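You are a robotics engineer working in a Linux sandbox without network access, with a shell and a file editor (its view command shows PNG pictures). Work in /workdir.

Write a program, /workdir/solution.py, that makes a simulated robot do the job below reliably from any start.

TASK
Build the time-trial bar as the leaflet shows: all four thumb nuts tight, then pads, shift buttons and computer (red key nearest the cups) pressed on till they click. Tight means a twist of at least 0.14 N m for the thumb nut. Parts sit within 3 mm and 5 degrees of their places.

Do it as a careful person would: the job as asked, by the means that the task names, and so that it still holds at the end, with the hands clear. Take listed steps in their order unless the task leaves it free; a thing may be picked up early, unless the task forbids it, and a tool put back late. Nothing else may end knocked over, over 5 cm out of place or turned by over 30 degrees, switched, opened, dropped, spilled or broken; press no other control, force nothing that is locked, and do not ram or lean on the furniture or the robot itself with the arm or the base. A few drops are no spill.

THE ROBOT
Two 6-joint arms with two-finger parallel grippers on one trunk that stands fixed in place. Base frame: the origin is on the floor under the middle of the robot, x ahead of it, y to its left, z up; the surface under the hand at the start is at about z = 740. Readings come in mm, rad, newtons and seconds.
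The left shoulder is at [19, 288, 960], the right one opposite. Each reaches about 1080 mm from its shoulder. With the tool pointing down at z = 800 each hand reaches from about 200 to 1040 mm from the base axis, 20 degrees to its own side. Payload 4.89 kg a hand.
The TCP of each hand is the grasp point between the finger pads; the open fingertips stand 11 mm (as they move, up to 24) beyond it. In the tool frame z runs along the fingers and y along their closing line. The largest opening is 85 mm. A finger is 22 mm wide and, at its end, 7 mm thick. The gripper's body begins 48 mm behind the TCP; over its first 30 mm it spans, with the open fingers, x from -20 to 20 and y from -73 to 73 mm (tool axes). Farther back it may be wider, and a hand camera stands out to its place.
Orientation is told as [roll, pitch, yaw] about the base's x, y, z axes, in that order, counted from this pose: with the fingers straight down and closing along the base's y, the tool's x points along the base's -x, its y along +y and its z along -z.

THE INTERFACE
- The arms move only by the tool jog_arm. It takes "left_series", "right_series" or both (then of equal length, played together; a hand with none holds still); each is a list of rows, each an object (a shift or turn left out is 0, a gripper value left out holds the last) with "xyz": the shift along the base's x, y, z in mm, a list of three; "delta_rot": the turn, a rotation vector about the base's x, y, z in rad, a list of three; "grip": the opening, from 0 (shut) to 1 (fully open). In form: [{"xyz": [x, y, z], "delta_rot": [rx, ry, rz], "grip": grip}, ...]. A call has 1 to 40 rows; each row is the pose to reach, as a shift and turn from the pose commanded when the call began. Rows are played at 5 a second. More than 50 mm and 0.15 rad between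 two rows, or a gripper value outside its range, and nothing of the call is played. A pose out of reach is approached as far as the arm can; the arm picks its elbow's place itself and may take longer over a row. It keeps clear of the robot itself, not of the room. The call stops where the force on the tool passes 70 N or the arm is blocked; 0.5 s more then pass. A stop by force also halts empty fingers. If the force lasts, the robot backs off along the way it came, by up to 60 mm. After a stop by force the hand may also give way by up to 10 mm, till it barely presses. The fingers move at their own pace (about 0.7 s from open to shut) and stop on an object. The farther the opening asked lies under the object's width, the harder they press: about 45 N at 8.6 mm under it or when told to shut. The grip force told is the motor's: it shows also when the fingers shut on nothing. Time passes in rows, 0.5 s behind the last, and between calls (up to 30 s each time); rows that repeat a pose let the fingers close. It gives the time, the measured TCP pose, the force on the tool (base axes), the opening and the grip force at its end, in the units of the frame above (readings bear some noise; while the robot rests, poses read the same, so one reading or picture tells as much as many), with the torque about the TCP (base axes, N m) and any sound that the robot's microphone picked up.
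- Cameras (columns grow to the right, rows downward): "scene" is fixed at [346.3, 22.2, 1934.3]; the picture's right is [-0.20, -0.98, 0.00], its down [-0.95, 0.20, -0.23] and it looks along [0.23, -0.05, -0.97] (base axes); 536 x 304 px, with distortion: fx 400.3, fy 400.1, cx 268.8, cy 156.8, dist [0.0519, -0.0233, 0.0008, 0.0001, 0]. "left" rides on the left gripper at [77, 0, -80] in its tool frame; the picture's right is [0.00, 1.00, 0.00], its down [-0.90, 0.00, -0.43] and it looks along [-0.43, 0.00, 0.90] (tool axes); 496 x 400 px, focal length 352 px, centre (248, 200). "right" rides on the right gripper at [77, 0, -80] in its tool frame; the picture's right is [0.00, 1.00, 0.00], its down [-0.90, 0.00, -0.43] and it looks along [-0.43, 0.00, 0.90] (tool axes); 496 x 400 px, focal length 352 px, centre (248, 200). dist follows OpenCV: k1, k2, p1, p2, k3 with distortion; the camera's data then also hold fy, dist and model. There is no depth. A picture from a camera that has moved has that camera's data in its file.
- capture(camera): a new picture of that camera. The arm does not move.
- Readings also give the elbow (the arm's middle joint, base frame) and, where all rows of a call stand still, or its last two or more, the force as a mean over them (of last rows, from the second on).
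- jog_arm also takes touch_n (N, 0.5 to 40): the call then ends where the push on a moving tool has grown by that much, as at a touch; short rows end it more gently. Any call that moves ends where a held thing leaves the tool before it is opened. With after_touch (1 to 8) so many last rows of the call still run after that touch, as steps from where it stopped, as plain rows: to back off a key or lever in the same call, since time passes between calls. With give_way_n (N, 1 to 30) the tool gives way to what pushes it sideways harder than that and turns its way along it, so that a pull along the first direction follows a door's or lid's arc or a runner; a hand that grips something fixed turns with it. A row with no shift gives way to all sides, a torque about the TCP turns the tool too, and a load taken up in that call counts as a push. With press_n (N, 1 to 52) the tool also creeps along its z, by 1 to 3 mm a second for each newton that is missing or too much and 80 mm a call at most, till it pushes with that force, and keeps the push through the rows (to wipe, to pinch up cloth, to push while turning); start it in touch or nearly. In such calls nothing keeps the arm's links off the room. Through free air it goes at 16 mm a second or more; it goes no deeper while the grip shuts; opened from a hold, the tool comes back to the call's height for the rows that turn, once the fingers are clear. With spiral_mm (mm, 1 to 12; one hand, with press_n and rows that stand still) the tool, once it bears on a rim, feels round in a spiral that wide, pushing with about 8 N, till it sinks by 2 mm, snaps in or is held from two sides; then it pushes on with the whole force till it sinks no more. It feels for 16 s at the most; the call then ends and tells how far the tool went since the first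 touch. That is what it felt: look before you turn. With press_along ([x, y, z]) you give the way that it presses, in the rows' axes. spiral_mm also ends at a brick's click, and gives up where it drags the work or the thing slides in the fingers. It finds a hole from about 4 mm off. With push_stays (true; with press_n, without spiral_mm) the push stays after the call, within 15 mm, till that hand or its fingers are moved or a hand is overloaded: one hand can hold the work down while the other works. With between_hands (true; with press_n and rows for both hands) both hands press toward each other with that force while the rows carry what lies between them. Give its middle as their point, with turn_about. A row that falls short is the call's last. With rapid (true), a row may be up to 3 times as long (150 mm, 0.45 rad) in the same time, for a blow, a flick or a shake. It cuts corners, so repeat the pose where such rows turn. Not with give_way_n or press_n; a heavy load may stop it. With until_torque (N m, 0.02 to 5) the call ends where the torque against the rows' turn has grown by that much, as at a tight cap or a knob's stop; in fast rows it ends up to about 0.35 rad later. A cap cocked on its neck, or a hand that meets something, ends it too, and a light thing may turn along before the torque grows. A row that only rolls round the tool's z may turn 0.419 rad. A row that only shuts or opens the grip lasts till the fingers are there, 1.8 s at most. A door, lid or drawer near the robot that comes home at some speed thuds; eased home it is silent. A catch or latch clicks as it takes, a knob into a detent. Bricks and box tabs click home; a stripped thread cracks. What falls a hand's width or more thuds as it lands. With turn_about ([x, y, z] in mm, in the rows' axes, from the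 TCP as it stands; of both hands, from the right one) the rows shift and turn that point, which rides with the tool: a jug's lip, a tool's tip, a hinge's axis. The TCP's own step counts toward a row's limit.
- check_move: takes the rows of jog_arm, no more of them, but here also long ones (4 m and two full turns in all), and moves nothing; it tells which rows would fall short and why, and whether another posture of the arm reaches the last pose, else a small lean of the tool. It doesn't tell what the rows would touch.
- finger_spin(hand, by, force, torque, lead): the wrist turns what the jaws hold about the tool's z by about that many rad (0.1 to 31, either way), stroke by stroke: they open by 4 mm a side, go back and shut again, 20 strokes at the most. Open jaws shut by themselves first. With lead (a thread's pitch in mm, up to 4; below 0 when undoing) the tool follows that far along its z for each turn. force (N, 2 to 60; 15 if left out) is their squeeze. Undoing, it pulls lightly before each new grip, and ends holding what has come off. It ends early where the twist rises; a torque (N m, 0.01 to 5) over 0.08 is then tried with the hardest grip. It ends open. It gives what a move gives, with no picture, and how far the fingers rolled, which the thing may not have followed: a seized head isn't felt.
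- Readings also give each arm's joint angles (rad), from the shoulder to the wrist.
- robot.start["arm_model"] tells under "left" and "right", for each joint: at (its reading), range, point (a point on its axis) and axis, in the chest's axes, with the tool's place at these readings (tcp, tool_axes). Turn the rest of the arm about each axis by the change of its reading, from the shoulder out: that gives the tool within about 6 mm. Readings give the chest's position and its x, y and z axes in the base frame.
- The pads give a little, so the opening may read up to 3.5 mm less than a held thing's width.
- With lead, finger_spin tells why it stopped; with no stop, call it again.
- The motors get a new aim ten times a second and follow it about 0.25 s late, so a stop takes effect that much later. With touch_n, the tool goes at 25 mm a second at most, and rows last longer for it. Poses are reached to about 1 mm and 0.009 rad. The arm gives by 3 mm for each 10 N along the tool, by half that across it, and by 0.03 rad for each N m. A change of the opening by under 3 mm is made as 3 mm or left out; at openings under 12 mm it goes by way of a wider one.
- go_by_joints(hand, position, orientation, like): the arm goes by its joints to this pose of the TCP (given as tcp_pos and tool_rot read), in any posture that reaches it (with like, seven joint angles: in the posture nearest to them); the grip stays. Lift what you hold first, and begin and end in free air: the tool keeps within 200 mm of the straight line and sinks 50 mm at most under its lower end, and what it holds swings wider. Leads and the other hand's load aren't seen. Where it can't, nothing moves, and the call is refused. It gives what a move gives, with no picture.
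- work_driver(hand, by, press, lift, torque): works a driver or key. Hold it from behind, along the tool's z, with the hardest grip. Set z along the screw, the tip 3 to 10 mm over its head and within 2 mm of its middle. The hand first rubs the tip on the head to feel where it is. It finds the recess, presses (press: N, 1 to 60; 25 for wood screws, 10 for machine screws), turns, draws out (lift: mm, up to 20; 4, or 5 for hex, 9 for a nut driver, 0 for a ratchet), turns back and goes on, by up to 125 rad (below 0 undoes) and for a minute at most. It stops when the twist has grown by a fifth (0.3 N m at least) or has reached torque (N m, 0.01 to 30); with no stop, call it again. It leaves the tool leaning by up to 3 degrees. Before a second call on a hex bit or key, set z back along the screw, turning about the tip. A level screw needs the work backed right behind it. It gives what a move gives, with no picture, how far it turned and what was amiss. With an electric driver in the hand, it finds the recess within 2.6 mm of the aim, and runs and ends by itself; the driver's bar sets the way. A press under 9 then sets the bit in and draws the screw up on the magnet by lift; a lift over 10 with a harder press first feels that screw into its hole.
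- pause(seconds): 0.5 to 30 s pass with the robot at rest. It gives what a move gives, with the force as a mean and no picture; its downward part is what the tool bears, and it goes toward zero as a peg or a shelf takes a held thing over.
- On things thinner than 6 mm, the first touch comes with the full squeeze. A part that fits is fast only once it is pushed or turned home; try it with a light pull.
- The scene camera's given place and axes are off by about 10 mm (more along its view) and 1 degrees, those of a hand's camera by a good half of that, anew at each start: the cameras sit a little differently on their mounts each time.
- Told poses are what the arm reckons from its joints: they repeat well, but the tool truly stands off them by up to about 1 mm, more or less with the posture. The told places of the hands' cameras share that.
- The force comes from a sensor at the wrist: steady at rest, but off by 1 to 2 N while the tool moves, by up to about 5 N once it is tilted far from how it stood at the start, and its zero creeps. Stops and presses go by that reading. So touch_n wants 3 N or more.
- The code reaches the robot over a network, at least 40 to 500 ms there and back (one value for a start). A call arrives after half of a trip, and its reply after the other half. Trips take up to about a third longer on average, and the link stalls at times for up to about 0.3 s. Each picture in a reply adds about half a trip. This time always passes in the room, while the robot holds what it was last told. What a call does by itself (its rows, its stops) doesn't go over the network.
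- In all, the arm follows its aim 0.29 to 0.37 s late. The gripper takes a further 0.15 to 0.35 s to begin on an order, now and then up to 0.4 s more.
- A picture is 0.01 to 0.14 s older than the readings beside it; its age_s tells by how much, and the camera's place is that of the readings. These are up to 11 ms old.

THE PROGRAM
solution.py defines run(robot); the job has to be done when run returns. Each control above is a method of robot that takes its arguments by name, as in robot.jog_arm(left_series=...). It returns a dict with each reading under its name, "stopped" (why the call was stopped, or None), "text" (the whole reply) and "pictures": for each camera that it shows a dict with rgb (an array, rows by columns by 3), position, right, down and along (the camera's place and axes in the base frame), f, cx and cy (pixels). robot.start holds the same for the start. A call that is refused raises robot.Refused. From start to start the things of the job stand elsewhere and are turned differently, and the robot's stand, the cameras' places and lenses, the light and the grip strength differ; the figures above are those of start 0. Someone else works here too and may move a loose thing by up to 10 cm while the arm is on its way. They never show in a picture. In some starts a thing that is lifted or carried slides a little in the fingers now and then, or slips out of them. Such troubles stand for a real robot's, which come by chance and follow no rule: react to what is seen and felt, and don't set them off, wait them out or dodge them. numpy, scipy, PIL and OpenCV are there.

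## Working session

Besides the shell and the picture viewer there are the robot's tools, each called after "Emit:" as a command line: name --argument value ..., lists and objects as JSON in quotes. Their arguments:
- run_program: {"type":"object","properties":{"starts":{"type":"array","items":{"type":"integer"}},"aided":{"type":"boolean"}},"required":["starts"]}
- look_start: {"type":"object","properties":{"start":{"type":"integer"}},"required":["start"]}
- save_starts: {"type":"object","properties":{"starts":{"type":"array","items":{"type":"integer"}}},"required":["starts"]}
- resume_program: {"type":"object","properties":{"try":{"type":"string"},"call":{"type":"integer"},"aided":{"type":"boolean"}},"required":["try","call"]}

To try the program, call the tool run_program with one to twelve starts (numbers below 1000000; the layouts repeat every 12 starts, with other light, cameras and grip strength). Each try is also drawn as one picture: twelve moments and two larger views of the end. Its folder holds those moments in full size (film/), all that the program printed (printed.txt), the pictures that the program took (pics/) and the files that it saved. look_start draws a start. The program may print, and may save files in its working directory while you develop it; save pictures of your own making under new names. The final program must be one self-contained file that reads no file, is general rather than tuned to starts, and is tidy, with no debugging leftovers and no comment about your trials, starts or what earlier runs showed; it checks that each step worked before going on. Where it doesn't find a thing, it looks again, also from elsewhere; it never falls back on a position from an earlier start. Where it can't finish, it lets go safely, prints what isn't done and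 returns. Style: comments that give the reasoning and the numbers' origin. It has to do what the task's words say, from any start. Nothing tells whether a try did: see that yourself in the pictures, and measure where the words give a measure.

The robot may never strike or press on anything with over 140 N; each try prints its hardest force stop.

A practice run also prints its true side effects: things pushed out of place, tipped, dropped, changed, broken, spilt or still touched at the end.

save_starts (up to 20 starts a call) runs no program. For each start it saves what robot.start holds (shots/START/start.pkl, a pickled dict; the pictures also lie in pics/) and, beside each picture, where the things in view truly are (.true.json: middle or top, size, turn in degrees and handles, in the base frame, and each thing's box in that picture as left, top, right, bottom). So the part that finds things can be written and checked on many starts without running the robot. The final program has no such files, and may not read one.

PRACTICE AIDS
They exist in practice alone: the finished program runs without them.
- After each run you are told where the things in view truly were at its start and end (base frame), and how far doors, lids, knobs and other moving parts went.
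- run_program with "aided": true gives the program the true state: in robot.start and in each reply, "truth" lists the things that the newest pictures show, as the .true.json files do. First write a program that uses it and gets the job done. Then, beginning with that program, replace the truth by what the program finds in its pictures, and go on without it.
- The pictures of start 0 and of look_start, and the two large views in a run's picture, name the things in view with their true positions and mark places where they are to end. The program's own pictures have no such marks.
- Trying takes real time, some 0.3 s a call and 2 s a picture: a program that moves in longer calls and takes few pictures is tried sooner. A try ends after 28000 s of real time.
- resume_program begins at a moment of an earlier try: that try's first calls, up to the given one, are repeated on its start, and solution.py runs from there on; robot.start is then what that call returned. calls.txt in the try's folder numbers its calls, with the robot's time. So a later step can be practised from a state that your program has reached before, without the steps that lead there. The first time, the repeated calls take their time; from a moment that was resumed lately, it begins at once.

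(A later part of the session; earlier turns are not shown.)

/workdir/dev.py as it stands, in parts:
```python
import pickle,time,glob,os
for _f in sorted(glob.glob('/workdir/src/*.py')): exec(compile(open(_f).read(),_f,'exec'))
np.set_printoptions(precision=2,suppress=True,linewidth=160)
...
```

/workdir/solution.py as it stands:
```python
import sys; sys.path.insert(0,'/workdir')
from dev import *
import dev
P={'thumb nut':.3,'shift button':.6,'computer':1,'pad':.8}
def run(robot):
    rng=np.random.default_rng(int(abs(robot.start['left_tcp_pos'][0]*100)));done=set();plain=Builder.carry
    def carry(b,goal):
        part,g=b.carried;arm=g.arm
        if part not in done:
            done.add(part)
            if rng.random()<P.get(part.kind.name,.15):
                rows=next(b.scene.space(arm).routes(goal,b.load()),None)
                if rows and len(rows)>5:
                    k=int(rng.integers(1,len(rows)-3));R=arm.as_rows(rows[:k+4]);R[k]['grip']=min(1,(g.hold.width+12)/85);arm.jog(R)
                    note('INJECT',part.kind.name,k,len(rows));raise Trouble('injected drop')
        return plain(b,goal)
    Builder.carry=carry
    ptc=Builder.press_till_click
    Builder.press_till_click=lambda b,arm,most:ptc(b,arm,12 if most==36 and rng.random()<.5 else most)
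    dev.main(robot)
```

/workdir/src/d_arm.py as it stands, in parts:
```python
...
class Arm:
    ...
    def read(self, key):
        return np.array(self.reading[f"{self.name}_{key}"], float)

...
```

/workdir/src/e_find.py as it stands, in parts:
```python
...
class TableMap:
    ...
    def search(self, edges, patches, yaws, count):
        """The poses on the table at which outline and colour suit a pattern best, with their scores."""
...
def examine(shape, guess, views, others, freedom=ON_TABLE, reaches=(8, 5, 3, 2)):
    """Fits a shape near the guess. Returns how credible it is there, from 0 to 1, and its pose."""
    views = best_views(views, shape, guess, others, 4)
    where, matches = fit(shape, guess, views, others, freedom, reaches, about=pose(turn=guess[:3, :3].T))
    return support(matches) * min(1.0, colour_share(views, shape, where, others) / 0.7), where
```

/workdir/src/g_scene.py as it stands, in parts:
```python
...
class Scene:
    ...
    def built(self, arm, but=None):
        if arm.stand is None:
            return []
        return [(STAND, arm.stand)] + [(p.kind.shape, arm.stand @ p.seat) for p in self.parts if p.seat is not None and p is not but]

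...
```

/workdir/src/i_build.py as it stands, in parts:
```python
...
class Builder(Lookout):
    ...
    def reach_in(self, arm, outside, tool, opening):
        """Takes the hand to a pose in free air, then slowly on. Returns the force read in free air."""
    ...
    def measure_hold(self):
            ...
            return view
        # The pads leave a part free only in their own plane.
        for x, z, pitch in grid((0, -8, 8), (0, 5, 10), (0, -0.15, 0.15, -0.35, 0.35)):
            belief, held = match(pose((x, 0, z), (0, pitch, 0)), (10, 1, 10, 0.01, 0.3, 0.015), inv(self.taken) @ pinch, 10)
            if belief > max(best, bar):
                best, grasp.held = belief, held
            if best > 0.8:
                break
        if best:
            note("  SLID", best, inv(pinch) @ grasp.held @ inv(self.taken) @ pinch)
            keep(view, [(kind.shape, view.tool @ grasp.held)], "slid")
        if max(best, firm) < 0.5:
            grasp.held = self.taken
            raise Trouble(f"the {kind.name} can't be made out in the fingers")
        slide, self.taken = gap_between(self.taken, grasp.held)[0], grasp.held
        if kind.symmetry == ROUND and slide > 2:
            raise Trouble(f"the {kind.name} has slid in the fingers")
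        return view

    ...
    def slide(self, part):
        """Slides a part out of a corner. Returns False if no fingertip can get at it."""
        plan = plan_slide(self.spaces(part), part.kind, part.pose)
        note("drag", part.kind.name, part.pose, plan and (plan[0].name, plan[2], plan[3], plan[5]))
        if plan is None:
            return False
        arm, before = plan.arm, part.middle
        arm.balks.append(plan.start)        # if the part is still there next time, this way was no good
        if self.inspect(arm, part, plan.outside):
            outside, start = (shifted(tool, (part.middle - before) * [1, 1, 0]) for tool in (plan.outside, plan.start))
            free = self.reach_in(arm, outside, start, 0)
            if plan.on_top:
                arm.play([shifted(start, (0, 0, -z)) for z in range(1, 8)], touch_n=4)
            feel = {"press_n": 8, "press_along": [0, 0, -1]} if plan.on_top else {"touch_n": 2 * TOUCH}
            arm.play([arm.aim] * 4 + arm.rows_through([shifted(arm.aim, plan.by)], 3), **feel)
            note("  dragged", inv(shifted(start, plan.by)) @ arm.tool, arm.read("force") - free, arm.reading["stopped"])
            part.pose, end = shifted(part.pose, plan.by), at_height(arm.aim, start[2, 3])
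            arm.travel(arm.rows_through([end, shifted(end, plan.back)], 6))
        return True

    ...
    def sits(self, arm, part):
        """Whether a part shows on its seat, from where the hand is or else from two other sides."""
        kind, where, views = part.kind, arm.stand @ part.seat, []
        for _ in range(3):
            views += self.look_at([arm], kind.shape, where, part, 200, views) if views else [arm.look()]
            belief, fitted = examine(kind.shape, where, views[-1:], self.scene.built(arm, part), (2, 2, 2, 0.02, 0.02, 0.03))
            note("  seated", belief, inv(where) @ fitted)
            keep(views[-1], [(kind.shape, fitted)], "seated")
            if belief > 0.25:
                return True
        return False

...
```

```bash
cd /workdir && cat src/e_find.py src/f_plan.py
```

```text
# ---------------------------------------------------------------------------------------------
# Finding: pictures are laid onto level planes, where a shape's outline is slid over them
# ---------------------------------------------------------------------------------------------

CELL, LEVEL, DIRECTIONS = 2.5, 5.0, 8       # mm across, mm in height, bins of edge direction


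def pattern(shape, rest=np.eye(4)):
    """Rows (x, y, z, direction) along the shape's outline and marks from above, and points of its colour."""
    corners = apply(rest, shape.corners)
    eye = apply(inv(rest), np.r_[corners[:, :2].mean(0), 5000])
    index, is_outline = shape.edges_seen(eye)
    tangents = shape.tangents[index] @ rest[:3, :3].T
    keep = (is_outline | shape.is_mark[index]) & (abs(tangents[:, 2]) < 0.9)
    edges = np.c_[apply(rest, shape.points[index]), np.arctan2(tangents[:, 1], tangents[:, 0])][keep]
    chance = shape.lengths[index][keep]
    some = np.random.default_rng(0).choice(len(edges), min(60, len(edges)), replace=False, p=chance / chance.sum())
    colour, painted = shape.paint(rest)
    return edges[some], {colour: apply(rest, painted[:20])}


def leaflet_corner(side):
    """The pattern of one lower corner of a leaflet, which is seldom in view as a whole."""
    along, y = np.arange(0.0, 160, 10), side * LEAFLET_WIDTH / 2
    bottom = [(0, y - side * t, 0, np.pi / 2) for t in along]
    upright = [(0.57 * z, y, z, 0) for z in along // 40 * 20]
    # The bare table beside it tells the corner from the printed frames.
    return np.array(bottom + upright), {"white": np.array([(0.57 * z, y - side * (t + 10), z) for z in (10, 40) for t in along]),
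                                        "bare": grid((10, 30), y + side * np.array([15, 30]), (0,))}


class TableMap:
    """What several views show together of a rectangle of the table and of the space above it."""

    def __init__(self, views, known, low, high):
        self.low = np.array(low, float)
        self.size = tuple(np.ceil((np.array(high) - low) / CELL).astype(int))
        self.views = [(view, view.clear_of(known)) for view in views]
        self.cache = {}

    def layers(self, height):
        """For each view: a function that lays an image onto this level, where it is seen, and how far off."""
        cells = np.array([[0, CELL, self.low[0]], [CELL, 0, self.low[1]], [0, 0, TABLE_Z + height], [0, 0, 1]])
        rows, columns = (i.astype(np.float32) for i in np.ogrid[:self.size[0], :self.size[1]])
        for view, clear in self.views:
            to_camera = (inv(view.camera) @ cells)[:3]
            lens = np.array([[view.focal, 0, view.centre[0]], [0, view.focal, view.centre[1]], [0, 0, 1]])
            lay = functools.partial(cv2.warpPerspective, M=lens @ to_camera, dsize=self.size[::-1],
                                    flags=cv2.INTER_LINEAR | cv2.WARP_INVERSE_MAP)
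            a, b, c = to_camera[2].astype(np.float32)
            depth = a * columns + b * rows + c
            seen = lay(clear.astype(np.float32)) * (depth > 20)
            if seen.any():
                yield view, lay, seen, depth

    def mean(self, height, feature, channels=()):
        """A feature's mean over the views; near ones count more, as they show more."""
        total, weights = np.zeros(channels + self.size, np.float32), np.full(self.size, 0.02, np.float32)
        for view, lay, seen, depth in self.layers(height):
            weight = seen / np.maximum(depth / 300, 1) ** 3
            total += weight * feature(view, lay)
            weights += weight
        return total / weights

    def edges(self, height):
        """For each direction, how clearly the views agree on an edge that runs that way."""
        def doubled_angle(view, lay):
            image = lay(np.log(view.tone + 0.15))
            dx, dy = (cv2.Sobel(image, -1, *order, scale=1 / 8) for order in ((0, 1), (1, 0)))
            add = np.ones((1, 3), np.float32)
            a, b = cv2.transform(dy * dy - dx * dx, add), cv2.transform(-2 * dx * dy, add)
            return np.array([a, b]) / (np.hypot(a, b) + 0.003)    # half weight at 3 % a cell: above soft shadows
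        if height not in self.cache:
            a, b = self.mean(height, doubled_angle, (2,))
            angles = 2 * np.pi * np.arange(DIRECTIONS, dtype=np.float32) / DIRECTIONS
            self.cache[height] = [to_bytes(cv2.GaussianBlur(np.maximum(a * np.cos(t) + b * np.sin(t), 0), (0, 0), 0.6))
                                  for t in angles]
        return self.cache[height]

    def tints(self, height, colour):
        if (height, colour) not in self.cache:
            self.cache[height, colour] = to_bytes(self.mean(height, lambda view, lay: lay(view.tint(colour))))
        return self.cache[height, colour]

    def along(self, images, points, yaw):
        """The mean over these points, each in its own image, for every place of the origin."""
        total = np.zeros(self.size, np.uint16)
        for image, shift in zip(images, (apply(flat(0, 0, 0, yaw), points[:, :3])[:, :2] / CELL).round().astype(int)):
            if np.all(abs(shift) < self.size):
                target = tuple(slice(max(0, -s), n - max(0, s)) for s, n in zip(shift, self.size))
                total[target] += image[tuple(slice(max(0, s), n - max(0, -s)) for s, n in zip(shift, self.size))]
        return total / np.float32(255 * len(points))

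    def search(self, edges, patches, yaws, count):
        """The poses on the table at which outline and colour suit a pattern best, with their scores."""
        step = LEVEL if np.ptp(edges[:, 2]) < 100 else 4 * LEVEL
        # Both long sides have to show: one alone could be any straight edge.
        sides = np.array_split(edges[edges[:, 1].argsort()], 2)
        best, best_yaw = np.zeros(self.size, np.float32), np.zeros(self.size)
        for yaw in yaws:
            score = np.ones(self.size, np.float32)
            for colour, points in patches.items():
                score *= self.along([self.tints(2 * step * round(z / step / 2), colour) for z in points[:, 2]], points, yaw)
            for side in sides:
                fields = [self.edges(step * round(z / step))[round((direction + yaw) / np.pi * DIRECTIONS) % DIRECTIONS]
                          for z, direction in side[:, 2:]]
                score *= np.sqrt(self.along(fields, side, yaw))
            best_yaw[score > best] = yaw
            np.maximum(best, score, out=best)
        peaks = np.argwhere((best == cv2.dilate(best, np.ones((9, 9)))) & (best > 0.08))
        peaks = sorted(map(tuple, peaks), key=lambda cell: -best[cell])[:count]
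        return [(float(best[cell]), flat(*(self.low + CELL * np.array(cell)), TABLE_Z, best_yaw[cell])) for cell in peaks]

    def long_line(self, axis, span, search):
        """Where, within search, an edge of the table lies that crosses this axis; None if none shows.

        Looks along the stretch of the other axis given by span, and allows for a skew of 2 degrees.
        """
        field = np.moveaxis(self.edges(0)[0 if axis else DIRECTIONS // 2], axis, 0) / 255
        seen = np.moveaxis(self.mean(0, lambda view, lay: 1) > 0.5, axis, 0)
        places, others = (self.low[i] + CELL * np.arange(self.size[i]) for i in (axis, 1 - axis))
        columns = np.flatnonzero((others > span[0]) & (others < span[1]))
        best = np.zeros(len(places))
        for skew in np.radians(np.arange(-2, 2.1, 0.5)):
            rows = np.arange(len(places))[:, None] + np.round(skew * (columns - columns.mean())).astype(int)
            rows = np.clip(rows, 0, len(places) - 1)
            best = np.maximum(best, field[rows, columns].sum(1) / np.maximum(seen[rows, columns].sum(1), 500 / CELL))
        best *= (places > min(search)) & (places < max(search))
        # A wall's foot has a second edge just behind, that of its shadow; take the nearer one.
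        strong = places[best > max(0.36, 0.7 * best.max())]
        return strong[abs(strong - search[0]).argmin()] if len(strong) else None

    def clutter(self, low, high):
        """Solids round whatever stands between these corners and is not known.

        A place is taken if it is in view and next to no view shows bare table behind it.
        """
        heights = np.arange(2, 300, 10)
        cells = self.low + CELL * np.moveaxis(np.indices(self.size), 0, 2)[::2, ::2]
        taken = np.zeros((*cells.shape[:2], len(heights)), bool)
        for k, height in enumerate(heights):
            views, bare = np.zeros((2, *self.size), np.float32)
            for view, lay, seen, _ in self.layers(height):
                views += seen
                bare += seen * lay(view.tint("bare"))
            taken[..., k] = ((views > (0.5 if k else 1.5)) & (bare < 0.15 * views))[::2, ::2]
        # Thin shreds are shadows and the like, and what is there stands on the table.
        taken[..., 0] &= np.all((cells > low) & (cells < high), axis=2)
        taken = ndimage.binary_opening(taken & taken[..., :1], np.ones((3, 3, 1)))
        labels = ndimage.label(taken)[0]
        index = np.argwhere(taken & np.isin(labels, labels[..., 0]))
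        points = np.c_[cells[index[:, 0], index[:, 1]], TABLE_Z + heights[index[:, 2]] + 5]
        # One hull for each thing and each 60 mm square, so that none swallows a part beside it.
        group = np.unique(np.c_[labels[tuple(index.T)], index[:, :2] // 12], axis=0, return_inverse=True)[1].ravel()
        spread = grid((-1, 1), (-1, 1), (-10, 0))
        return [(points[group == g, None] + spread).reshape(-1, 3) for g in np.unique(group)]


def best_views(views, shape, where, others, count):
    worth = [v.share(shape, where, others) / norm(v.camera[:3, 3] - where[:3, 3]) for v in views]
    return [views[i] for i in np.argsort(worth)[::-1][:count] if worth[i] > 0]


def colour_share(views, shape, where, others):
    """How well the pixels that the shape would cover have its colour."""
    (colour, painted), tints = shape.paint(where), []
    for view in views:
        points = apply(where, painted)
        pixels = view.project(points[view.shows(points, others, 2.0)])
        if len(pixels):
            tints += view.sample(view.tint(colour), pixels[None])[0].tolist()
    return np.sum(tints) / max(len(tints), 5)


def examine(shape, guess, views, others, freedom=ON_TABLE, reaches=(8, 5, 3, 2)):
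    """Fits a shape near the guess. Returns how credible it is there, from 0 to 1, and its pose."""
    views = best_views(views, shape, guess, others, 4)
    where, matches = fit(shape, guess, views, others, freedom, reaches, about=pose(turn=guess[:3, :3].T))
    return support(matches) * min(1.0, colour_share(views, shape, where, others) / 0.7), where


# ---------------------------------------------------------------------------------------------
# Planning: where the hand, what it holds and the arm's links keep clear of everything
# ---------------------------------------------------------------------------------------------

LINK_RADIUS = 70.0      # the wrist's housings stand out about that far from the joints
CLEAR_OF_TRUNK = 250.0  # the least x of the TCP
NEAR, WIDE = 4.0, 15.0  # room to keep in slow straight moves, and in fast ones
OVERHEAD = TABLE_Z + 240        # with the TCP at this height the hand clears all that is built
TALLEST = 88.0          # of the loose parts
LEVERS = np.array([700, 700, 500, 260, 260, 100])   # about how many mm the hand moves for a rad of each joint


@functools.cache
def hand_skin(gap):
    solids = finger_solids(gap)
    return np.r_[Body(solids[:2] + solids[3:5]).skin(4), Body(solids[2::3]).skin(7), Body(BODY_SOLIDS).skin(11)]


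class Load:
    """Points on the hand at one opening and on the part that it holds, in the tool frame."""

    def __init__(self, gap, kind=None, held=None):
        self.gap, self.holds = gap, kind is not None
        self.points = hand_skin(round(gap))
        # The hand's body is modelled more coarsely than the fingers, so it gets more room.
        self.slack = 4 * ramp(-self.points[:, 2], 10, 100)
        if kind:
            self.points = np.r_[self.points, apply(held, kind.skin)]
            self.slack = np.r_[self.slack, np.zeros(len(kind.skin))]

    def over_table(self, tool):
        return (apply(tool, self.points)[:, 2] - self.slack).min() - TABLE_Z


class Obstacles:
    """Bodies with their poses."""

    def __init__(self, things):
        self.things = things
        bounds = np.array([apply(where, body.bounds) for body, where in things]).reshape(-1, 8, 3)
        self.low, self.high = bounds.min(1), bounds.max(1)

    def distance(self, points, up_to, slack=0.0):
        """The least distance from the points to the things, less each point's slack; up_to at most."""
        slack = np.broadcast_to(slack, len(points))
        least, reach, columns = up_to, up_to + slack.max(), points.T.copy()
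        close = np.all((self.low < columns.max(1) + reach) & (self.high > columns.min(1) - reach), axis=1)
        for k in np.flatnonzero(close):
            near, (body, where) = within(columns, self.low[k] - reach, self.high[k] + reach), self.things[k]
            if len(near):
                least = min(least, (body.distance(apply(inv(where), points[near]), reach) - slack[near]).min())
        return least


def swing(a, b, turn):
    """Rows from a to b that go round the vertical by this angle, which may be the long way."""
    back = flat(0, 0, 0, -turn) @ b
    n = int(max(gap_between(a, b)[0] / (0.8 * ROW_MM), (abs(turn) + gap_between(a, back)[1]) / ROW_RAD)) + 1
    return [pose(blend(a, b, s)[:3, 3], (flat(0, 0, 0, s * turn) @ blend(a, back, s))[:3, :3])
            for s in np.arange(1, n + 1) / n]


class Space(Obstacles):
    """The room that one arm has among some things."""

    def __init__(self, arm, things):
        super().__init__(things)
        self.arm = arm

    def plus(self, shape, where):
        return Space(self.arm, self.things + [(shape, where)])

    def room(self, tools, load):
        points = np.vstack([apply(tool, load.points) for tool in tools])
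        return self.distance(points, WIDE + 1, np.tile(load.slack, len(tools)))

    def slack(self, joints):
        """How far the links keep clear, in mm, or the joints within their limits, in 0.01 rad."""
        tool, (_, _, elbow, wrist, knuckle, _), _ = self.arm.forward(joints)
        links = np.r_[np.linspace(elbow, wrist, 7), [knuckle]]
        return min(links[:, 2].min() - TABLE_Z - LINK_RADIUS, self.distance(links, WIDE, LINK_RADIUS),
                   tool[0, 3] - CLEAR_OF_TRUNK, 100 * ((self.arm.limits - joints[:, None]) * (-1, 1)).min())

    def ease(self, tool, load):
        return min(self.room([tool], load), load.over_table(tool))

    def posture(self, tools, near=None):
        """The joint angles at the last of these poses, or None if the arm can't pass through them all."""
        for tool in tools:
            near = self.arm.solve(tool, near)
            if near is None or self.slack(near) < 0:
                return None
        return near

    def clear(self, start, end, load, need):
        """Whether the load keeps this much room on the straight way between two poses."""
        way = steps(start, end, 9, 0.05)
        return all(self.distance(apply(tool, load.points), need + 1, load.slack) >= need for tool in way)

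    def rise(self, tool, load, height):
        """The pose at this height that the hand can rise to, or None.

        At the edge of its reach the arm has to straighten the fingers or draw in as it rises.
        """
        if height <= tool[2, 3]:
            return tool
        top = at_height(tool, height)
        inward = 0.5 * (height - tool[2, 3]) * unit((self.arm.pivots[0] - tool[:3, 3]) * [1, 1, 0])
        for end in (top, upright(top), shifted(top, inward)):
            way = steps(tool, end, 80, 0.3)
            if self.posture([tool, *way]) is not None:
                need = min(NEAR, self.room([tool], load) - 0.5)
                return end if self.clear(tool, end, load, need) and min(map(load.over_table, way)) > 0 else None
        return None

    def way_out(self, tool, load, moves):
        """The first of these moves (each a list of shifts) after which the hand can rise freely.

        Returns its waypoints, or None. Where the hand starts tight, it only must not get tighter.
        """
        need = min(NEAR, self.room([tool], load) - 0.5)
        for shifts in moves:
            path = [tool] + [shifted(tool, by) for by in np.cumsum(shifts, axis=0)]
            if (all(self.clear(a, b, load, need) for a, b in zip(path, path[1:])) and self.room(path[-1:], load) > NEAR
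                    and self.posture(path) is not None and self.rise(path[-1], load, OVERHEAD) is not None):
                return path[1:]
        return None

    def wind_out(self, tool, load):
        """Waypoints that work a part out from under the bar by shifts and turns, from a random tree; or None."""
        need, random = min(NEAR + 1, self.room([tool], load) - 0.5), np.random.default_rng(0)

        def free_rows(a, b):
            return list(itertools.takewhile(lambda row: self.room([row], load) >= need, steps(a, b, 7, 0.03)))

        def free(a, b):
            return len(free_rows(a, b)) == len(steps(a, b, 7, 0.03))

        tree = [[shifted(tool, (0, 0, 5))]]
        for _ in range(500):
            way = tree[random.integers(len(tree) // 2, len(tree))]
            x, y, z, yaw = random.normal(size=4) * (60, 60, 10, 0.6) * random.integers(2, size=4)
            rows = free_rows(way[-1], pose(way[-1][:3, 3] + (x, y, abs(z)), (flat(0, 0, 0, yaw) @ way[-1])[:3, :3]))
            if len(rows) > 1 and self.posture(rows[-1:], self.arm.solve(tool)) is not None:
                tree.append(way + rows[-1:])
                up = self.way_out(rows[-1], load, [[(0, 0, 30)]])
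                if up:
                    return straightened(tree[-1], free) + up
        return None

    def routes(self, goal, load):
        """Ways from the arm's pose to the goal, as rows: first those that go up, across and down."""
        arm, start = self.arm, self.arm.aim
        there = self.posture([goal])
        if there is None or self.ease(goal, load) < NEAR / 2:
            return
        if close(start, goal, 12, 0.1):
            yield [goal]
        # The wrist can't roll all the way round, so the joints tell which way to turn.
        by_joints = ((there - arm.joints) * arm.axes[:, 2])[[0, 5]].sum()
        # A loose part may have been moved unseen, so long ways rather go over the top of them all.
        floors = (TALLEST + WIDE, WIDE) if norm((goal - start)[:2, 3]) > 50 else (WIDE,)
        heights = [min(start[2, 3], goal[2, 3]), *np.arange(OVERHEAD - 180, OVERHEAD + 270, 30)]
        for floor, height in itertools.product(floors, heights):
            if min(load.over_table(at_height(end, max(height, end[2, 3]))) for end in (start, goal)) < floor:
                continue
            a, b = (self.rise(end, load, height) for end in (start, goal))
            if a is None or b is None:
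                continue
            across = swing(a, b, by_joints + wrap(yaw_of(b) - yaw_of(a) - by_joints))
            if (min(map(load.over_table, [a, *across])) > WIDE and self.room([a, *across], load) > WIDE
                    and self.posture(across[::-3][::-1], arm.joints) is not None):
                # The arm lags by 0.3 s and would cut the corners, so they are held for a moment.
                up = steps(start, a, ROW_MM, ROW_RAD) + [a] if a is not start else []
                down = [b, b] + steps(b, goal, ROW_MM, ROW_RAD) if b is not goal else []
                yield up + across + down
        here = arm.solve(start, arm.joints)
        corners = self.detour(arm.joints if here is None else here, there, load)
        note("  detour", corners and len(corners))
        if corners:
            yield arm.rows_through([arm.forward(joints)[0] for a, b in zip(corners, corners[1:])
                                    for joints in [a, *between(a, b, 30), b]], 20)

    def detour(self, start, goal, load):
        """The postures at the corners of a free way, from two random trees that grow together; or None."""
        def margins(joints):
            tool = self.arm.forward(joints)[0]
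            # The links' radius holds some room already. The last margin is WIDE where the fingers lean by 45 degrees.
            return np.array([self.room([tool], load), load.over_table(tool), self.slack(joints) + WIDE / 2,
                             WIDE - 100 * (tool[2, 2] + 0.7)])

        def free(joints):
            # From an end that is tight, the way only has to widen slowly.
            need = np.min([least + 0.04 * norm(LEVERS * (joints - end)) for end, least in ends], axis=0)
            return np.all(margins(joints) >= np.minimum(need, WIDE))

        def grow(tree, aim):
            branch = tree[norm(LEVERS * (np.array([each[-1] for each in tree]) - aim)).argmin()]
            reached = list(itertools.takewhile(free, between(branch[-1], aim)))
            if reached:
                tree.append(branch + reached[-1:])
            return bool(reached)

        ends = [(end, margins(end) - 0.5) for end in (start, goal)]
        trees, random = ([[start]], [[goal]]), self.arm.random
        for turn in range(1500):
            own, other = trees[turn % 2], trees[1 - turn % 2]
            aim = own[random.integers(len(own))][-1] + random.normal(size=6) * random.choice((10, 40, 120)) / LEVERS
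            if grow(own, aim) and grow(other, own[-1][-1]) and np.allclose(own[-1][-1], other[-1][-1]):
                return straightened(trees[0][-1] + trees[1][-1][-2::-1], lambda a, b: all(map(free, between(a, b))))
        return None


def straightened(way, free):
    """The way without the corners that can be cut."""
    corners = way[:1]
    while len(way) > 1:
        way = next((way[k:] for k in range(len(way) - 1, 1, -1) if free(way[0], way[k])), way[1:])
        corners.append(way[0])
    return corners


def between(a, b, mm=10):
    """Postures from just after a to b, about so far apart at the hand."""
    return np.linspace(a, b, int(norm(LEVERS * (b - a)) / mm) + 2)[1:]


def upright(tool):
    """The pose with the fingers turned straight down by the shortest way."""
    lean = np.arccos(np.clip(-tool[2, 2], -1, 1)) * unit(np.cross(tool[:3, 2], (0, 0, -1)))
    return pose(tool[:3, 3], Rotation.from_rotvec(lean).as_matrix() @ tool[:3, :3])


def backwards(tool):
    """Moves that draw the hand back along its fingers."""
    return [[-length * tool[:3, 2]] for length in (70, 110, 160, 40, 25)]


def lifts(tool):
    """Moves that take a part off the table: up, back, or just off the table and out sideways."""
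    sideways = [[(0, 0, 5), length * heading(a), (0, 0, 30)] for length in (15, 30, 50, 80, 120) for a in range(0, 360, 30)]
    return [[(0, 0, 35)], *backwards(tool), *sideways]


def grasps(kind, where):
    """Tool poses that pinch a part which lies so, each with its hold and its pitch about the closing line."""
    for hold in kind.holds:
        centre, axis = apply(where, hold.centre), where[:3, :3] @ hold.axis
        if abs(axis[2]) > 0.72:
            continue
        for y, pitch in itertools.product((axis, -axis), np.radians((0, 12, -12, 24, -24, 36, -36, 48, -48, 58, -58, 65))):
            z = Rotation.from_rotvec(pitch * y).apply(unit(y[2] * y - [0, 0, 1]))
            x = np.cross(y, z)
            # A leaning finger is lowest at one corner; the pinch moves there, 7 of its 11 mm off the middle.
            # Under the wing, a finger that leans far may have to lie lower than that.
            for off_middle in (7, 0) if abs(pitch) > 0.9 else (7,):
                tip = centre + hold.bite * z + off_middle * np.clip(x[2] / 0.6, -1, 1) * x
                tip[2] = max(tip[2], TABLE_Z + 1.5 + 11 * abs(x[2]) + 16 * abs(y[2]))
                yield pose(tip - tip_reach(hold.width) * z, np.c_[x, y, z]), hold, abs(pitch)


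def leanings(pitches, yaw_step):
    """The tool's axes at these pitches about the closing line, all round the vertical; in degrees."""
    return Rotation.from_euler("yz", grid(pitches, range(0, 360, yaw_step)) * (-1, 1), degrees=True).as_matrix() @ DOWN


def touching(point, axes):
    """The tool pose that has the lowest corner of the shut fingertips on the point."""
    return pose(point - axes @ (-11 * np.clip(axes[2, 0] / 0.1, -1, 1), 0, tip_reach(0)), axes)


def viewpoints(target, distance):
    """Tool poses from which the camera has the target this far ahead, just under the fingertips."""
    in_tool = apply(CAMERA_MOUNT, distance * unit((0, 0.1, 1)))
    return [pose(target - axes @ in_tool, axes) for axes in leanings((0, -20, 25), 45)]
```

```bash
cd /workdir && cat src/g_scene.py src/h_look.py
```

```text
# ---------------------------------------------------------------------------------------------
# The scene: what is known of the room and of where each part is
# ---------------------------------------------------------------------------------------------

REACH_LOW, REACH_HIGH = (180.0, -950.0), (1280.0, 950.0)    # nothing beyond can meet a hand


def overlaps(shape, where, things):
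    return Obstacles(things).distance(apply(where, shape.inside), 1.0) < 0


def middle_of(shape, where):
    return apply(where, shape.bounds.mean(0))


class Part:
    def __init__(self, kind):
        self.kind = kind
        self.pose = None        # where it lies loose; None while it is held, mounted or missing
        self.seat = None        # its place on the stand, once it is mounted
        self.last = None        # where it was last known to be, till it has been looked for there
        self.fell = False       # whether it has been dropped, so that it may lie on any side
        self.held = False
        self.searches = 0       # how often the whole table has been searched for it

    @property
    def middle(self):
        return middle_of(self.kind.shape, self.pose)

    def distance(self, points):
        return self.kind.shape.distance(apply(inv(self.pose), points), 200).min()

    def lose(self, near):
        self.pose, self.held, self.last = None, False, np.r_[near[:2], TABLE_Z]


class Scene:
    def __init__(self, arms):
        self.arms = arms
        self.parts = [Part(kind) for kind in KINDS for _ in kind.seats]
        self.leaflets, self.walls, self.clutter = [], [], []
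        self.parked = {}        # each arm's body at its resting place
        self.decoys = []        # kinds and places at which a close look showed something else
        self.low, self.high = np.array(REACH_LOW), np.array(REACH_HIGH)     # the table's corners

    def loose(self, kind=None):
        return [p for p in self.parts if p.pose is not None and kind in (None, p.kind)]

    def missing(self, kind=None):
        return [p for p in self.parts if p.pose is None and p.seat is None and not p.held and kind in (None, p.kind)]

    def built(self, arm, but=None):
        if arm.stand is None:
            return []
        return [(STAND, arm.stand)] + [(p.kind.shape, arm.stand @ p.seat) for p in self.parts if p.seat is not None and p is not but]

    def shapes(self, arm, but=None):
        """All things of known shape, which may hide others in a picture."""
        return self.built(arm, but) + self.leaflets + [(p.kind.shape, p.pose) for p in self.loose() if p is not but]

    def fixed(self, arm):
        return self.clutter + self.walls + [body for other, body in self.parked.items() if other is not arm]

    def space(self, arm, but=None):
        return Space(arm, self.shapes(arm, but) + self.fixed(arm))

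    def space_with(self, arm, filled):
        """The space as it would be with these seats filled and no loose parts about."""
        built = [(kind.shape, arm.stand @ seat) for kind, seat in filled]
        return Space(arm, [(STAND, arm.stand)] + built + self.leaflets + self.fixed(arm))

    def space_ahead(self, arm, part):
        """The space as it will be when it is this part's turn."""
        step = KINDS.index(part.kind)
        built = self.space_with(arm, [(kind, seat) for kind in KINDS[:step + 1] for seat in kind.seats])
        return Space(arm, built.things + [(p.kind.shape, p.pose) for p in self.loose() if p is not part])

    def find_stand(self, views):
        table = TableMap(views, [], (300, -400), (1000, 400))
        found = table.search(*pattern(STAND), np.radians(np.arange(-45, 46, 3)), 1)
        return found[0][1] if found and found[0][0] > 0.2 else None

    def find_leaflets(self, views):
        arm = self.arms[0]
        known = self.built(arm)
        table = TableMap(views, known, (arm.stand[0, 3] + 100, -1200), (REACH_HIGH[0], 1200))
        found = []
        for side in (1, -1):
            for score, guess in table.search(*leaflet_corner(side), np.radians(np.arange(-15, 16, 1.5)), 2):
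                belief, where = examine(LEAFLET, guess, views, known, reaches=(12, 8, 4, 2))
                found.append((score * belief, where))
        self.leaflets = []
        for merit, where in sorted(found, key=lambda entry: -entry[0]):
            if merit > 0.11 and not overlaps(LEAFLET, where, self.shapes(arm)):
                self.leaflets.append((LEAFLET, where))

    def find_edges(self, views):
        """The table's edges. Nothing is known of the room beyond, so a wall is assumed on each but the front one."""
        arm = self.arms[0]
        table = TableMap(views, self.shapes(arm), REACH_LOW, REACH_HIGH)
        self.walls = []
        for axis, corner, sign in ((0, self.low, -1), (0, self.high, 1), (1, self.low, -1), (1, self.high, 1)):
            span = (self.low[0], self.high[0]) if axis else arm.stand[1, 3] + np.array([-600, 600])
            edge = table.long_line(axis, span, arm.stand[axis, 3] + sign * np.array([280, 1500]))
            if edge is not None:
                corner[axis] = edge
                if (axis, sign) != (0, -1):
                    extent = [(-2000, 2000), (-2000, 2000), (0, 2500)]
                    extent[axis] = (edge, edge + sign * 1000)
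                    self.walls.append((Body([box(*extent)]), np.eye(4)))

    def find_clutter(self, views):
        table = TableMap(views, self.shapes(self.arms[0]), self.low, self.high)
        self.clutter = [(Body([solid]), np.eye(4)) for solid in table.clutter(self.low + 25, self.high - 25)]

    def match(self, part, views):
        """How credible a loose part is near its pose in these views, and where exactly."""
        # Each fit starts from the table again, or its small errors in height would add up.
        height = apply(part.pose, part.kind.shape.corners)[:, 2].min() - TABLE_Z
        guess = shifted(part.pose, (0, 0, -height)) if height < 3 else part.pose
        return examine(part.kind.shape, guess, views, self.shapes(views[-1].arm, part))

    def map(self, views, known, low, high):
        return TableMap(views, known, np.maximum(low, self.low - 30), np.minimum(high, self.high + 30))

    def decoy(self, kind, where):
        return any(k is kind and norm(at - middle_of(kind.shape, where)) < 10 for k, at in self.decoys)

    def find_parts(self, views, least, low=REACH_LOW, high=REACH_HIGH, only=None):
        """Looks for the missing parts, or for only one, between two corners. Returns the finds with their merits."""
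        arm = views[-1].arm
        known = self.shapes(arm)
        table = self.map(views, known, low, high)
        wanted, guesses, found = [only] if only else [part for part in self.missing() if not part.fell], [], {}
        for kind in KINDS:
            count = sum(part.kind is kind for part in wanted)
            for score, guess in table.search(*pattern(kind.shape), kind.yaws(np.eye(4)), count + 5) if count else ():
                belief, where = examine(kind.shape, guess, views, known)
                if belief > 0.5 and not self.decoy(kind, where):
                    guesses.append((score * belief, kind, where))
        for merit, kind, where in sorted(guesses, key=lambda entry: -entry[0]):
            parts = [part for part in wanted if part.kind is kind and part.pose is None]
            if merit > least and parts and not overlaps(kind.shape, where, self.shapes(arm)):
                part = min(parts, key=lambda p: np.inf if p.last is None else norm(p.last - where[:3, 3]))
                part.pose, found[part] = where, merit
                note("  found", kind.name, merit, where)
        return found

    def find_fallen(self, part, views, low=REACH_LOW, high=REACH_HIGH):
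        """Looks for a dropped part, on any of its sides and on or against other things.

        Returns how credible the best pose is, and that pose.
        """
        kind, shape, random = part.kind, part.kind.shape, np.random.default_rng(0)
        known = self.shapes(views[-1].arm, part)
        table = self.map(views, [each for each in known if each[0].colour == shape.colour] + self.leaflets, low, high)
        # Loose parts may bear it, but it may as well have knocked them aside.
        things, solid = Obstacles(known), self.built(views[-1].arm)

        def judge(guess, freedom):
            belief, where = examine(shape, guess, views, known, freedom)
            skin = apply(where, kind.skin)
            height = skin[:, 2].min() - TABLE_Z
            borne = -3 < min(height, abs(things.distance(skin, 10))) < 4 and not overlaps(shape, where, solid)
            shown = sorted(view.share(shape, where, known) for view in views)[-2:]
            # A pad's outline is the same either way up, so a pose that also explains marks counts for more.
            index, outline = shape.edges_seen(apply(inv(where), views[-1].camera[:3, 3]))
            belief *= 1 + 0.5 * np.average(shape.is_mark[index], weights=shape.lengths[index] * (outline | shape.is_mark[index]))
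            return belief * ramp(min(shown), 0, 0.3) * (borne and not self.decoy(kind, where)), where

        def guesses(heights, count):
            found = [(score, guess @ raised) for rest in kind.rests for raised in (shifted(rest, (0, 0, z)) for z in heights)
                     for score, guess in table.search(*pattern(shape, raised), kind.yaws(rest), 4)]
            return [guess for _, guess in sorted(found, key=lambda entry: -entry[0])[:count]]

        def best(pool, count=1):
            return sorted(pool, key=lambda entry: -entry[0])[:count]

        # The map is too coarse to tell how a small part is turned.
        turns = np.radians(range(0, 360, 30)) if kind.radius < 15 else [0]
        lying = best([judge(turned_about(guess, middle_of(shape, guess), (0, 0, yaw)), ON_TABLE)
                      for guess in guesses([0], 10) for yaw in turns] + [(0, None)])[0]
        if lying[0] > 0.9:
            return lying
        # A leaning part matches a level guess only roughly, so the best fits are shaken and tried again.
        pool = [judge(guess, LEANING) for guess in guesses([0, 10, 20, 30], 20) + guesses(range(40, 170, 10), 10)]
        for spread in np.linspace(0.6, 0.1, 150 * bool(pool)):
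            where = best(pool, 8)[int(min(len(pool), 8) * random.random() ** 2)][1]
            shaken = turned_about(where, middle_of(shape, where), spread * random.normal(size=3) * 0.6)
            pool.append(judge(shifted(shaken, 8 * spread * random.normal(size=3)), LEANING))
        # Given more freedom, any shape matches a little better.
        return best([lying] + [entry for entry in pool if entry[0] > lying[0] + 0.08])[0]


# ---------------------------------------------------------------------------------------------
# Looking round
# ---------------------------------------------------------------------------------------------

SURVEY_Z = 1080.0       # over everything on the table, and low enough to make out a thumb nut
# x, y to the arm's own side, yaw towards that side in degrees. Till the walls are known, the
# forearm has to stay within the shoulder's width, which it does up to y = 280.
INNER_LOOKS = [(380, 200, 0), (430, 260, 90), (760, 260, 90), (640, 150, 0), (760, 260, -90), (740, 120, -160),
               (480, 270, -90)]
OUTER_LOOKS = [(740, 0), (600, 90), (420, 0)]
# Places in the stand's frame and yaws: turning the hand tells the camera's offset from the stand's.
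STAND_LOOKS = [((-60, 0, 320), 0), ((50, 0, 220), 90), ((50, 0, 220), 0), ((50, 0, 220), -90)]
SURE = 0.4              # the merit above which a find needs no second look


def tool_down(at, yaw=0.0):
    return flat(*at, np.radians(yaw)) @ pose(turn=DOWN)


class Lookout:
    """Moves the arms about, one at a time, and keeps the scene up to date."""

    def __init__(self, robot):
        self.arms = [Arm(robot, "left"), Arm(robot, "right")]
        self.scene = Scene(self.arms)
        self.busy = None        # the arm that is away from its resting place

    def go(self, arm, goal, load=None, room=2 * NEAR):
        """Takes the hand, open or as the load has it, to a pose with this much room. Returns False if it can't."""
        if self.busy not in (None, arm):
            self.park(self.busy)
        space, load = self.scene.space(arm), load or Load(FULL_GAP)
        if space.ease(goal, load) < room:
            return False
        # The fingers move at an end of the way that has room for it.
        when = "never" if load.holds or abs(load.gap - arm.gap) < 1.5 else "first" if space.ease(arm.aim, load) > WIDE else "last"
        rows = next(filter(arm.reaches, space.routes(goal, Load(arm.gap) if when == "last" else load)), None)
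        if rows is None:
            return False
        self.busy = arm
        if when == "first":
            arm.grip(load.gap)
        arm.travel(rows)
        if when == "last":
            arm.grip(load.gap)
        return True

    def park(self, arm):
        for x, y in grid((300, 420), (450, 380, 280) if self.scene.walls else (280,)):
            if self.go(arm, tool_down((x, arm.side * y, 1200)), Load(arm.gap)):
                self.scene.parked[arm], self.busy = arm.body(), None
                return
        raise Trouble(f"the {arm.name} arm finds no way to its resting place")

    def arms_for(self, place):
        """Both arms, the one on that side of the stand first."""
        return self.arms[::1 if place[1] > self.arms[0].stand[1, 3] else -1]

    def look_from(self, arm, tool):
        """The view from this pose in a list, which is empty if the hand doesn't get there."""
        try:
            return [arm.look()] if self.go(arm, tool) else []
        except Trouble as trouble:
            print(f"Leaving out a view: {trouble}.")
            return []

    def inner_views(self, lower=0):
        return [view for arm in self.arms for x, y, yaw in INNER_LOOKS
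                for view in self.look_from(arm, tool_down((x, arm.side * y, SURVEY_Z - lower), arm.side * yaw))]

    def outer_views(self):
        views = []
        for arm in self.arms[::-1]:
            # The forearm stands out by 200 mm. With no wall seen on its side, the hand goes no
            # farther than the inner views have shown the table to be open.
            edge = (self.scene.high if arm.side > 0 else -self.scene.low)[1]
            for x, yaw in OUTER_LOOKS:
                views += self.look_from(arm, tool_down((x, arm.side * min(edge - 205, 560), SURVEY_Z), arm.side * yaw))
        return views

    def survey(self):
        scene = self.scene
        for arm in self.arms:
            self.park(arm)
        views = self.inner_views()
        stand = scene.find_stand(views)
        if stand is None:
            views += self.inner_views(lower=50)
            stand = scene.find_stand(views)
        if stand is None:
            raise Trouble("the stand is not to be seen")
        for arm in self.arms:
            arm.stand = stand
        for arm in self.arms[::-1]:
            for at, yaw in STAND_LOOKS:
                views += self.look_from(arm, tool_down(apply(stand, at), yaw))
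            arm.stand, matches = fit(STAND, stand, [view for view in views if view.arm is arm],
                                     freedom=(30, 30, 1, 0.002, 0.002, 0.3),
                                     reaches=(20, 14, 10, 6, 4, 3, 2, 1.5, 1.5), calibrate=True)
            note("stand", arm.name, arm.stand, arm.camera_error, support(matches))
            if support(matches) < 0.5:
                raise Trouble(f"the {arm.name} camera can't be matched to the stand")
        # The arms tell the same place up to 4 mm apart, which would blur what they see together.
        middle = np.mean([arm.stand for arm in self.arms], axis=0)
        for arm in self.arms:
            arm.realign((middle - arm.stand)[:3, 3] * [1, 1, 0])
        scene.find_leaflets(views)
        scene.find_edges(views)
        views += self.outer_views()
        scene.find_leaflets(views)
        note("room", scene.low - stand[:2, 3], scene.high - stand[:2, 3], len(scene.leaflets))
        # Parts that are found no longer confuse the search for those that they hide.
        scene.find_parts(views, SURE)
        for _ in range(3):
            doubtful = scene.find_parts(views, 0.15) if scene.missing() else {}
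            scene.find_clutter(views)
            if all([self.confirm(part, views) for part in doubtful]):
                break

    def look_at(self, arms, shape, where, but, distance, unlike=(), first=None):
        """A new view of a shape, from where most of it shows and from another side than before."""
        target = middle_of(shape, where)
        for arm in arms:
            others = self.scene.shapes(arm, but)

            def worth(tool):
                repeats = sum(gap_between(tool, view.tool)[1] < 1.2 for view in unlike)
                return (min(Sight(arm, tool, FULL_GAP).share(shape, where, others), 0.7) - 0.3 * repeats
                        + 0.25 * (tool is first) - 0.03 * gap_between(arm.aim if first is None else first, tool)[1])
            tools = [*viewpoints(target, distance), *viewpoints(target, distance + 70)]
            for tool in sorted(tools if first is None else [first] + tools, key=worth, reverse=True):
                if self.go(arm, tool):
                    return [arm.look()]
        return []

    def confirm(self, part, views):
        """Takes a close look at a doubtful find, and drops it if it is something else."""
        close, belief, middle, reach = [], 0, part.middle, part.kind.radius + 40
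        for look in range(2):
            close += self.look_at(self.arms_for(middle), part.kind.shape, part.pose, part, 210, close)
            if close and not part.fell:
                belief, where = self.scene.match(part, close)
            elif close and look:
                # It takes two sides to tell how a fallen part lies.
                belief, where = self.scene.find_fallen(part, close, middle[:2] - reach, middle[:2] + reach)
            if belief > 0.55:
                note("  confirm", part.kind.name, belief, where)
                keep(close[-1], [(part.kind.shape, where)], "confirm")
                part.pose = where
                break
        else:
            note("  confirm NOT", part.kind.name, belief, middle)
            self.scene.decoys.append((part.kind, middle))
            part.pose = None
        views += close
        return part.pose is not None

    def inspect(self, arm, part, first=None):
        """Looks at a part just before it is taken. Returns whether it still lies where it was known."""
        scene, kind, before, middle = self.scene, part.kind, part.pose, part.middle
        arms, views = self.arms[::arm.side], []
        for _ in range(2):
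            views += self.look_at(arms, kind.shape, before, part, 220, views, None if views else first)
            if not views:
                raise Trouble(f"there is no way to look at the {kind.name}")
            belief, where = scene.match(part, views)
            note("  inspect", kind.name, belief, inv(before) @ where)
            keep(views[-1], [(kind.shape, where)], "inspect")
            if belief < 0.85:
                # Someone may have moved it by up to 100 mm, and half its outline may still match.
                part.lose(middle)
                scene.find_parts(views, 0.2, middle[:2] - 130 - kind.radius, middle[:2] + 130 + kind.radius, part)
                rival = (0, None) if part.pose is None else scene.match(part, views)
                if rival[0] > max(belief + 0.08, 0.6):
                    belief, where = rival
                    note("  MOVED", kind.name, belief, inv(before) @ where)
            if belief > (0.7 if len(views) == 1 else 0.5):
                part.pose = where
                return norm(part.middle - middle) < 8 and abs(tilt_of(where) - tilt_of(before)) < 0.1
            part.pose = before
        part.lose(middle)
        return False

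    def hunt(self, part):
        """Looks for a missing part: round where it was last, then all over the table."""
        scene, views = self.scene, []

        def find(*corners):
            merits = scene.find_parts(views, 0.15, *corners) if views else {}
            if views and part.fell:
                belief, where = scene.find_fallen(part, views, *corners)
                note("  fallen", part.kind.name, belief, where)
                if belief > 0.4:
                    part.pose, merits[part] = where, 0
            for found, merit in merits.items():
                if merit > SURE or self.confirm(found, views):
                    # Till now it may have been kept clear of as something unknown.
                    scene.clutter = [each for each in scene.clutter if not overlaps(found.kind.shape, found.pose, [each])]
            return part.pose is not None

        if part.last is not None:
            for _ in range(2):
                for _ in range(2):
                    views += self.look_at(self.arms_for(part.last), part.kind.shape, pose(part.last), None, 340, views)
                if find(part.last[:2] - 300, part.last[:2] + 300):
                    return
        part.last, part.searches = None, part.searches + 1
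        views += self.inner_views() + self.outer_views()
        if find():
            return
        # What lies under the bar shows only from low down.
        stand = self.arms[0].stand
        for y in (-110, 110):
            place, low = apply(stand, (0, y, 0)), []
            for _ in range(3):
                low += self.look_at(self.arms_for(place), part.kind.shape, pose(place), None, 240, low)
            views += low
        if not find(stand[:2, 3] - 300, stand[:2, 3] + 300):
            # The next search allows for its having been knocked over, or taken for something else.
            part.fell, scene.decoys = True, []
```

```bash
cd /workdir && grep -n "note(\|keep(\|checkpoint(" src/*.py | cut -c1-150; python3 -c "import pyflakes" ; python3 -c "import pycodestyle"; python3 --version; ls runs | tail -8; df -h . | tail -1
```

```text
src/d_arm.py:134:        if "fall short" in verdict: note("  UNREACHABLE", poses[-1], verdict[30:])
src/f_plan.py:181:        note("  detour", corners and len(corners))
src/g_scene.py:148:                note("  found", kind.name, merit, where)
src/h_look.py:102:            note("stand", arm.name, arm.stand, arm.camera_error, support(matches))
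src/h_look.py:113:        note("room", scene.low - stand[:2, 3], scene.high - stand[:2, 3], len(scene.leaflets))
src/h_look.py:149:                note("  confirm", part.kind.name, belief, where)
src/h_look.py:150:                keep(close[-1], [(part.kind.shape, where)], "confirm")
src/h_look.py:154:            note("  confirm NOT", part.kind.name, belief, middle)
src/h_look.py:169:            note("  inspect", kind.name, belief, inv(before) @ where)
src/h_look.py:170:            keep(views[-1], [(kind.shape, where)], "inspect")
src/h_look.py:178:                    note("  MOVED", kind.name, belief, inv(before) @ where)
src/h_look.py:194:                note("  fallen", part.kind.name, belief, where)
src/i_build.py:261:        note("  take", kind.name, arm.name, grasp.hold, "tilt", np.degrees(np.pi - tilt_of(tool)), "room", grasp.room, len(grasp.wa
src/i_build.py:264:        note("  gripped", arm.gap, arm.read("grip_force"), arm.read("force") - free, inv(tool) @ arm.tool)
src/i_build.py:300:        note("  held", firm, inv(self.taken) @ grasp.held)
src/i_build.py:313:            note("  SLID", best, inv(pinch) @ grasp.held @ inv(self.taken) @ pinch)
src/i_build.py:314:            keep(view, [(kind.shape, view.tool @ grasp.held)], "slid")
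src/i_build.py:347:        note("  set down", where)
src/i_build.py:363:        note("set aside", part.kind.name, part.pose, len(spots), grasp is not None)
src/i_build.py:371:        note("drag", part.kind.name, part.pose, plan and (plan[0].name, plan[2], plan[3], plan[5]))
src/i_build.py:383:            note("  dragged", inv(shifted(start, plan.by)) @ arm.tool, arm.read("force") - free, arm.reading["stopped"])
src/i_build.py:408:            note("  line up", off, "stand", inv(arm.stand @ over) @ stand @ over)
src/i_build.py:409:            keep(view, [(kind.shape, view.tool @ grasp.held), (STAND, stand)], "lineup")
src/i_build.py:432:        note("  lowered", self.height(stand) - seat[2, 3], arm.read("force"), arm.heard)
src/i_build.py:436:            note("  felt", self.height(stand) - seat[2, 3], arm.read("force"), arm.reading["stopped"], arm.heard)
src/i_build.py:445:            note("  spin", rolled, arm.tool[2, 3] - TABLE_Z, reading["stopped"], arm.heard)
src/i_build.py:468:                note("  press", force, self.height(arm.stand), arm.read("force"), arm.heard)
src/i_build.py:503:            note("  seated", belief, inv(where) @ fitted)
src/i_build.py:504:            keep(views[-1], [(kind.shape, fitted)], "seated")
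src/i_build.py:523:        note("  let go", inv(stand @ turned) @ arm.tool @ grasp.held)
src/i_build.py:549:                note("  DROPPED", part.kind.name, inv(arm.stand) @ arm.tool)
src/i_build.py:592:                note("  TROUBLE", trouble, self.busy and (self.busy.tool, self.busy.gap, self.busy.read("force")))
src/i_build.py:600:                    note("STEP", kind.name, seat[:3, 3])
src/i_build.py:601:                    checkpoint(self)
Python 3.13.15
034_start72
034_start73
034_start77
034_start80
035_start84
035_start85
035_start89
035_start92
/dev/vda        252G  5.7G   76G   7% /Traceback (most recent call last):
  File "<string>", line 1, in <module>
    import pyflakes
ModuleNotFoundError: No module named 'pyflakes'
Traceback (most recent call last):
  File "<string>", line 1, in <module>
    import pycodestyle
ModuleNotFoundError: No module named 'pycodestyle'
```

```bash
cd /workdir && cp -r src src_bak_036 && cat > make.py <<'E'
import glob,re,ast,sys
text=''.join(open(f).read() for f in sorted(glob.glob('/workdir/src/*.py')))
lines=[l for l in text.split('\n') if not re.search(r'^\s*(note|keep|checkpoint)\(|: note\(',l)]
text='\n'.join(lines)
# leftovers that only the notes needed
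text=text.replace("""        if best:
        if max(best, firm)""","""        if max(best, firm)""")
text=text.replace("belief, fitted = examine(kind.shape, where, views[-1:], self.scene.built(arm, part), (2, 2, 2, 0.02, 0.02, 0.03))","belief, _ = examine(kind.shape, where, views[-1:], self.scene.built(arm, part), (2, 2, 2, 0.02, 0.02, 0.03))")
text=text.replace("            free = self.reach_in(arm, outside, start, 0)","            self.reach_in(arm, outside, start, 0)")
tree=ast.parse(text)
open('/workdir/final.py','w').write(text)
# unused locals / names
for fn in ast.walk(tree):
    if isinstance(fn,ast.FunctionDef):
        st={n.id for n in ast.walk(fn) if isinstance(n,ast.Name) and isinstance(n.ctx,ast.Store)}|{a.arg for a in fn.args.args}
        ld={n.id for n in ast.walk(fn) if isinstance(n,ast.Name) and isinstance(n.ctx,ast.Load)}
        u=st-ld-{'_','self'}
        if u: print('unused',fn.name,u)
names=[n.name for n in ast.walk(tree) if isinstance(n,(ast.FunctionDef,ast.ClassDef))]+[t.id for n in tree.body if isinstance(n,ast.Assign) for t in ast.walk(n) if isinstance(t,ast.Name) and isinstance(t.ctx,ast.Store)]
for n in names:
    if len(re.findall(r'\b'+n+r'\b',text))<2: print('never used',n)
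print(len(text.split('\n')),'lines; longest',max(map(len,text.split('\n'))),'; >120:',sum(len(l)>120 for l in text.split('\n')))
E
python3 make.py && cp final.py solution.py && python3 -c "import solution"
```

```text
unused confirm {'views'}
unused take {'free'}
never used run
never used __post_init__
2411 lines; longest 133 ; >120: 24
```

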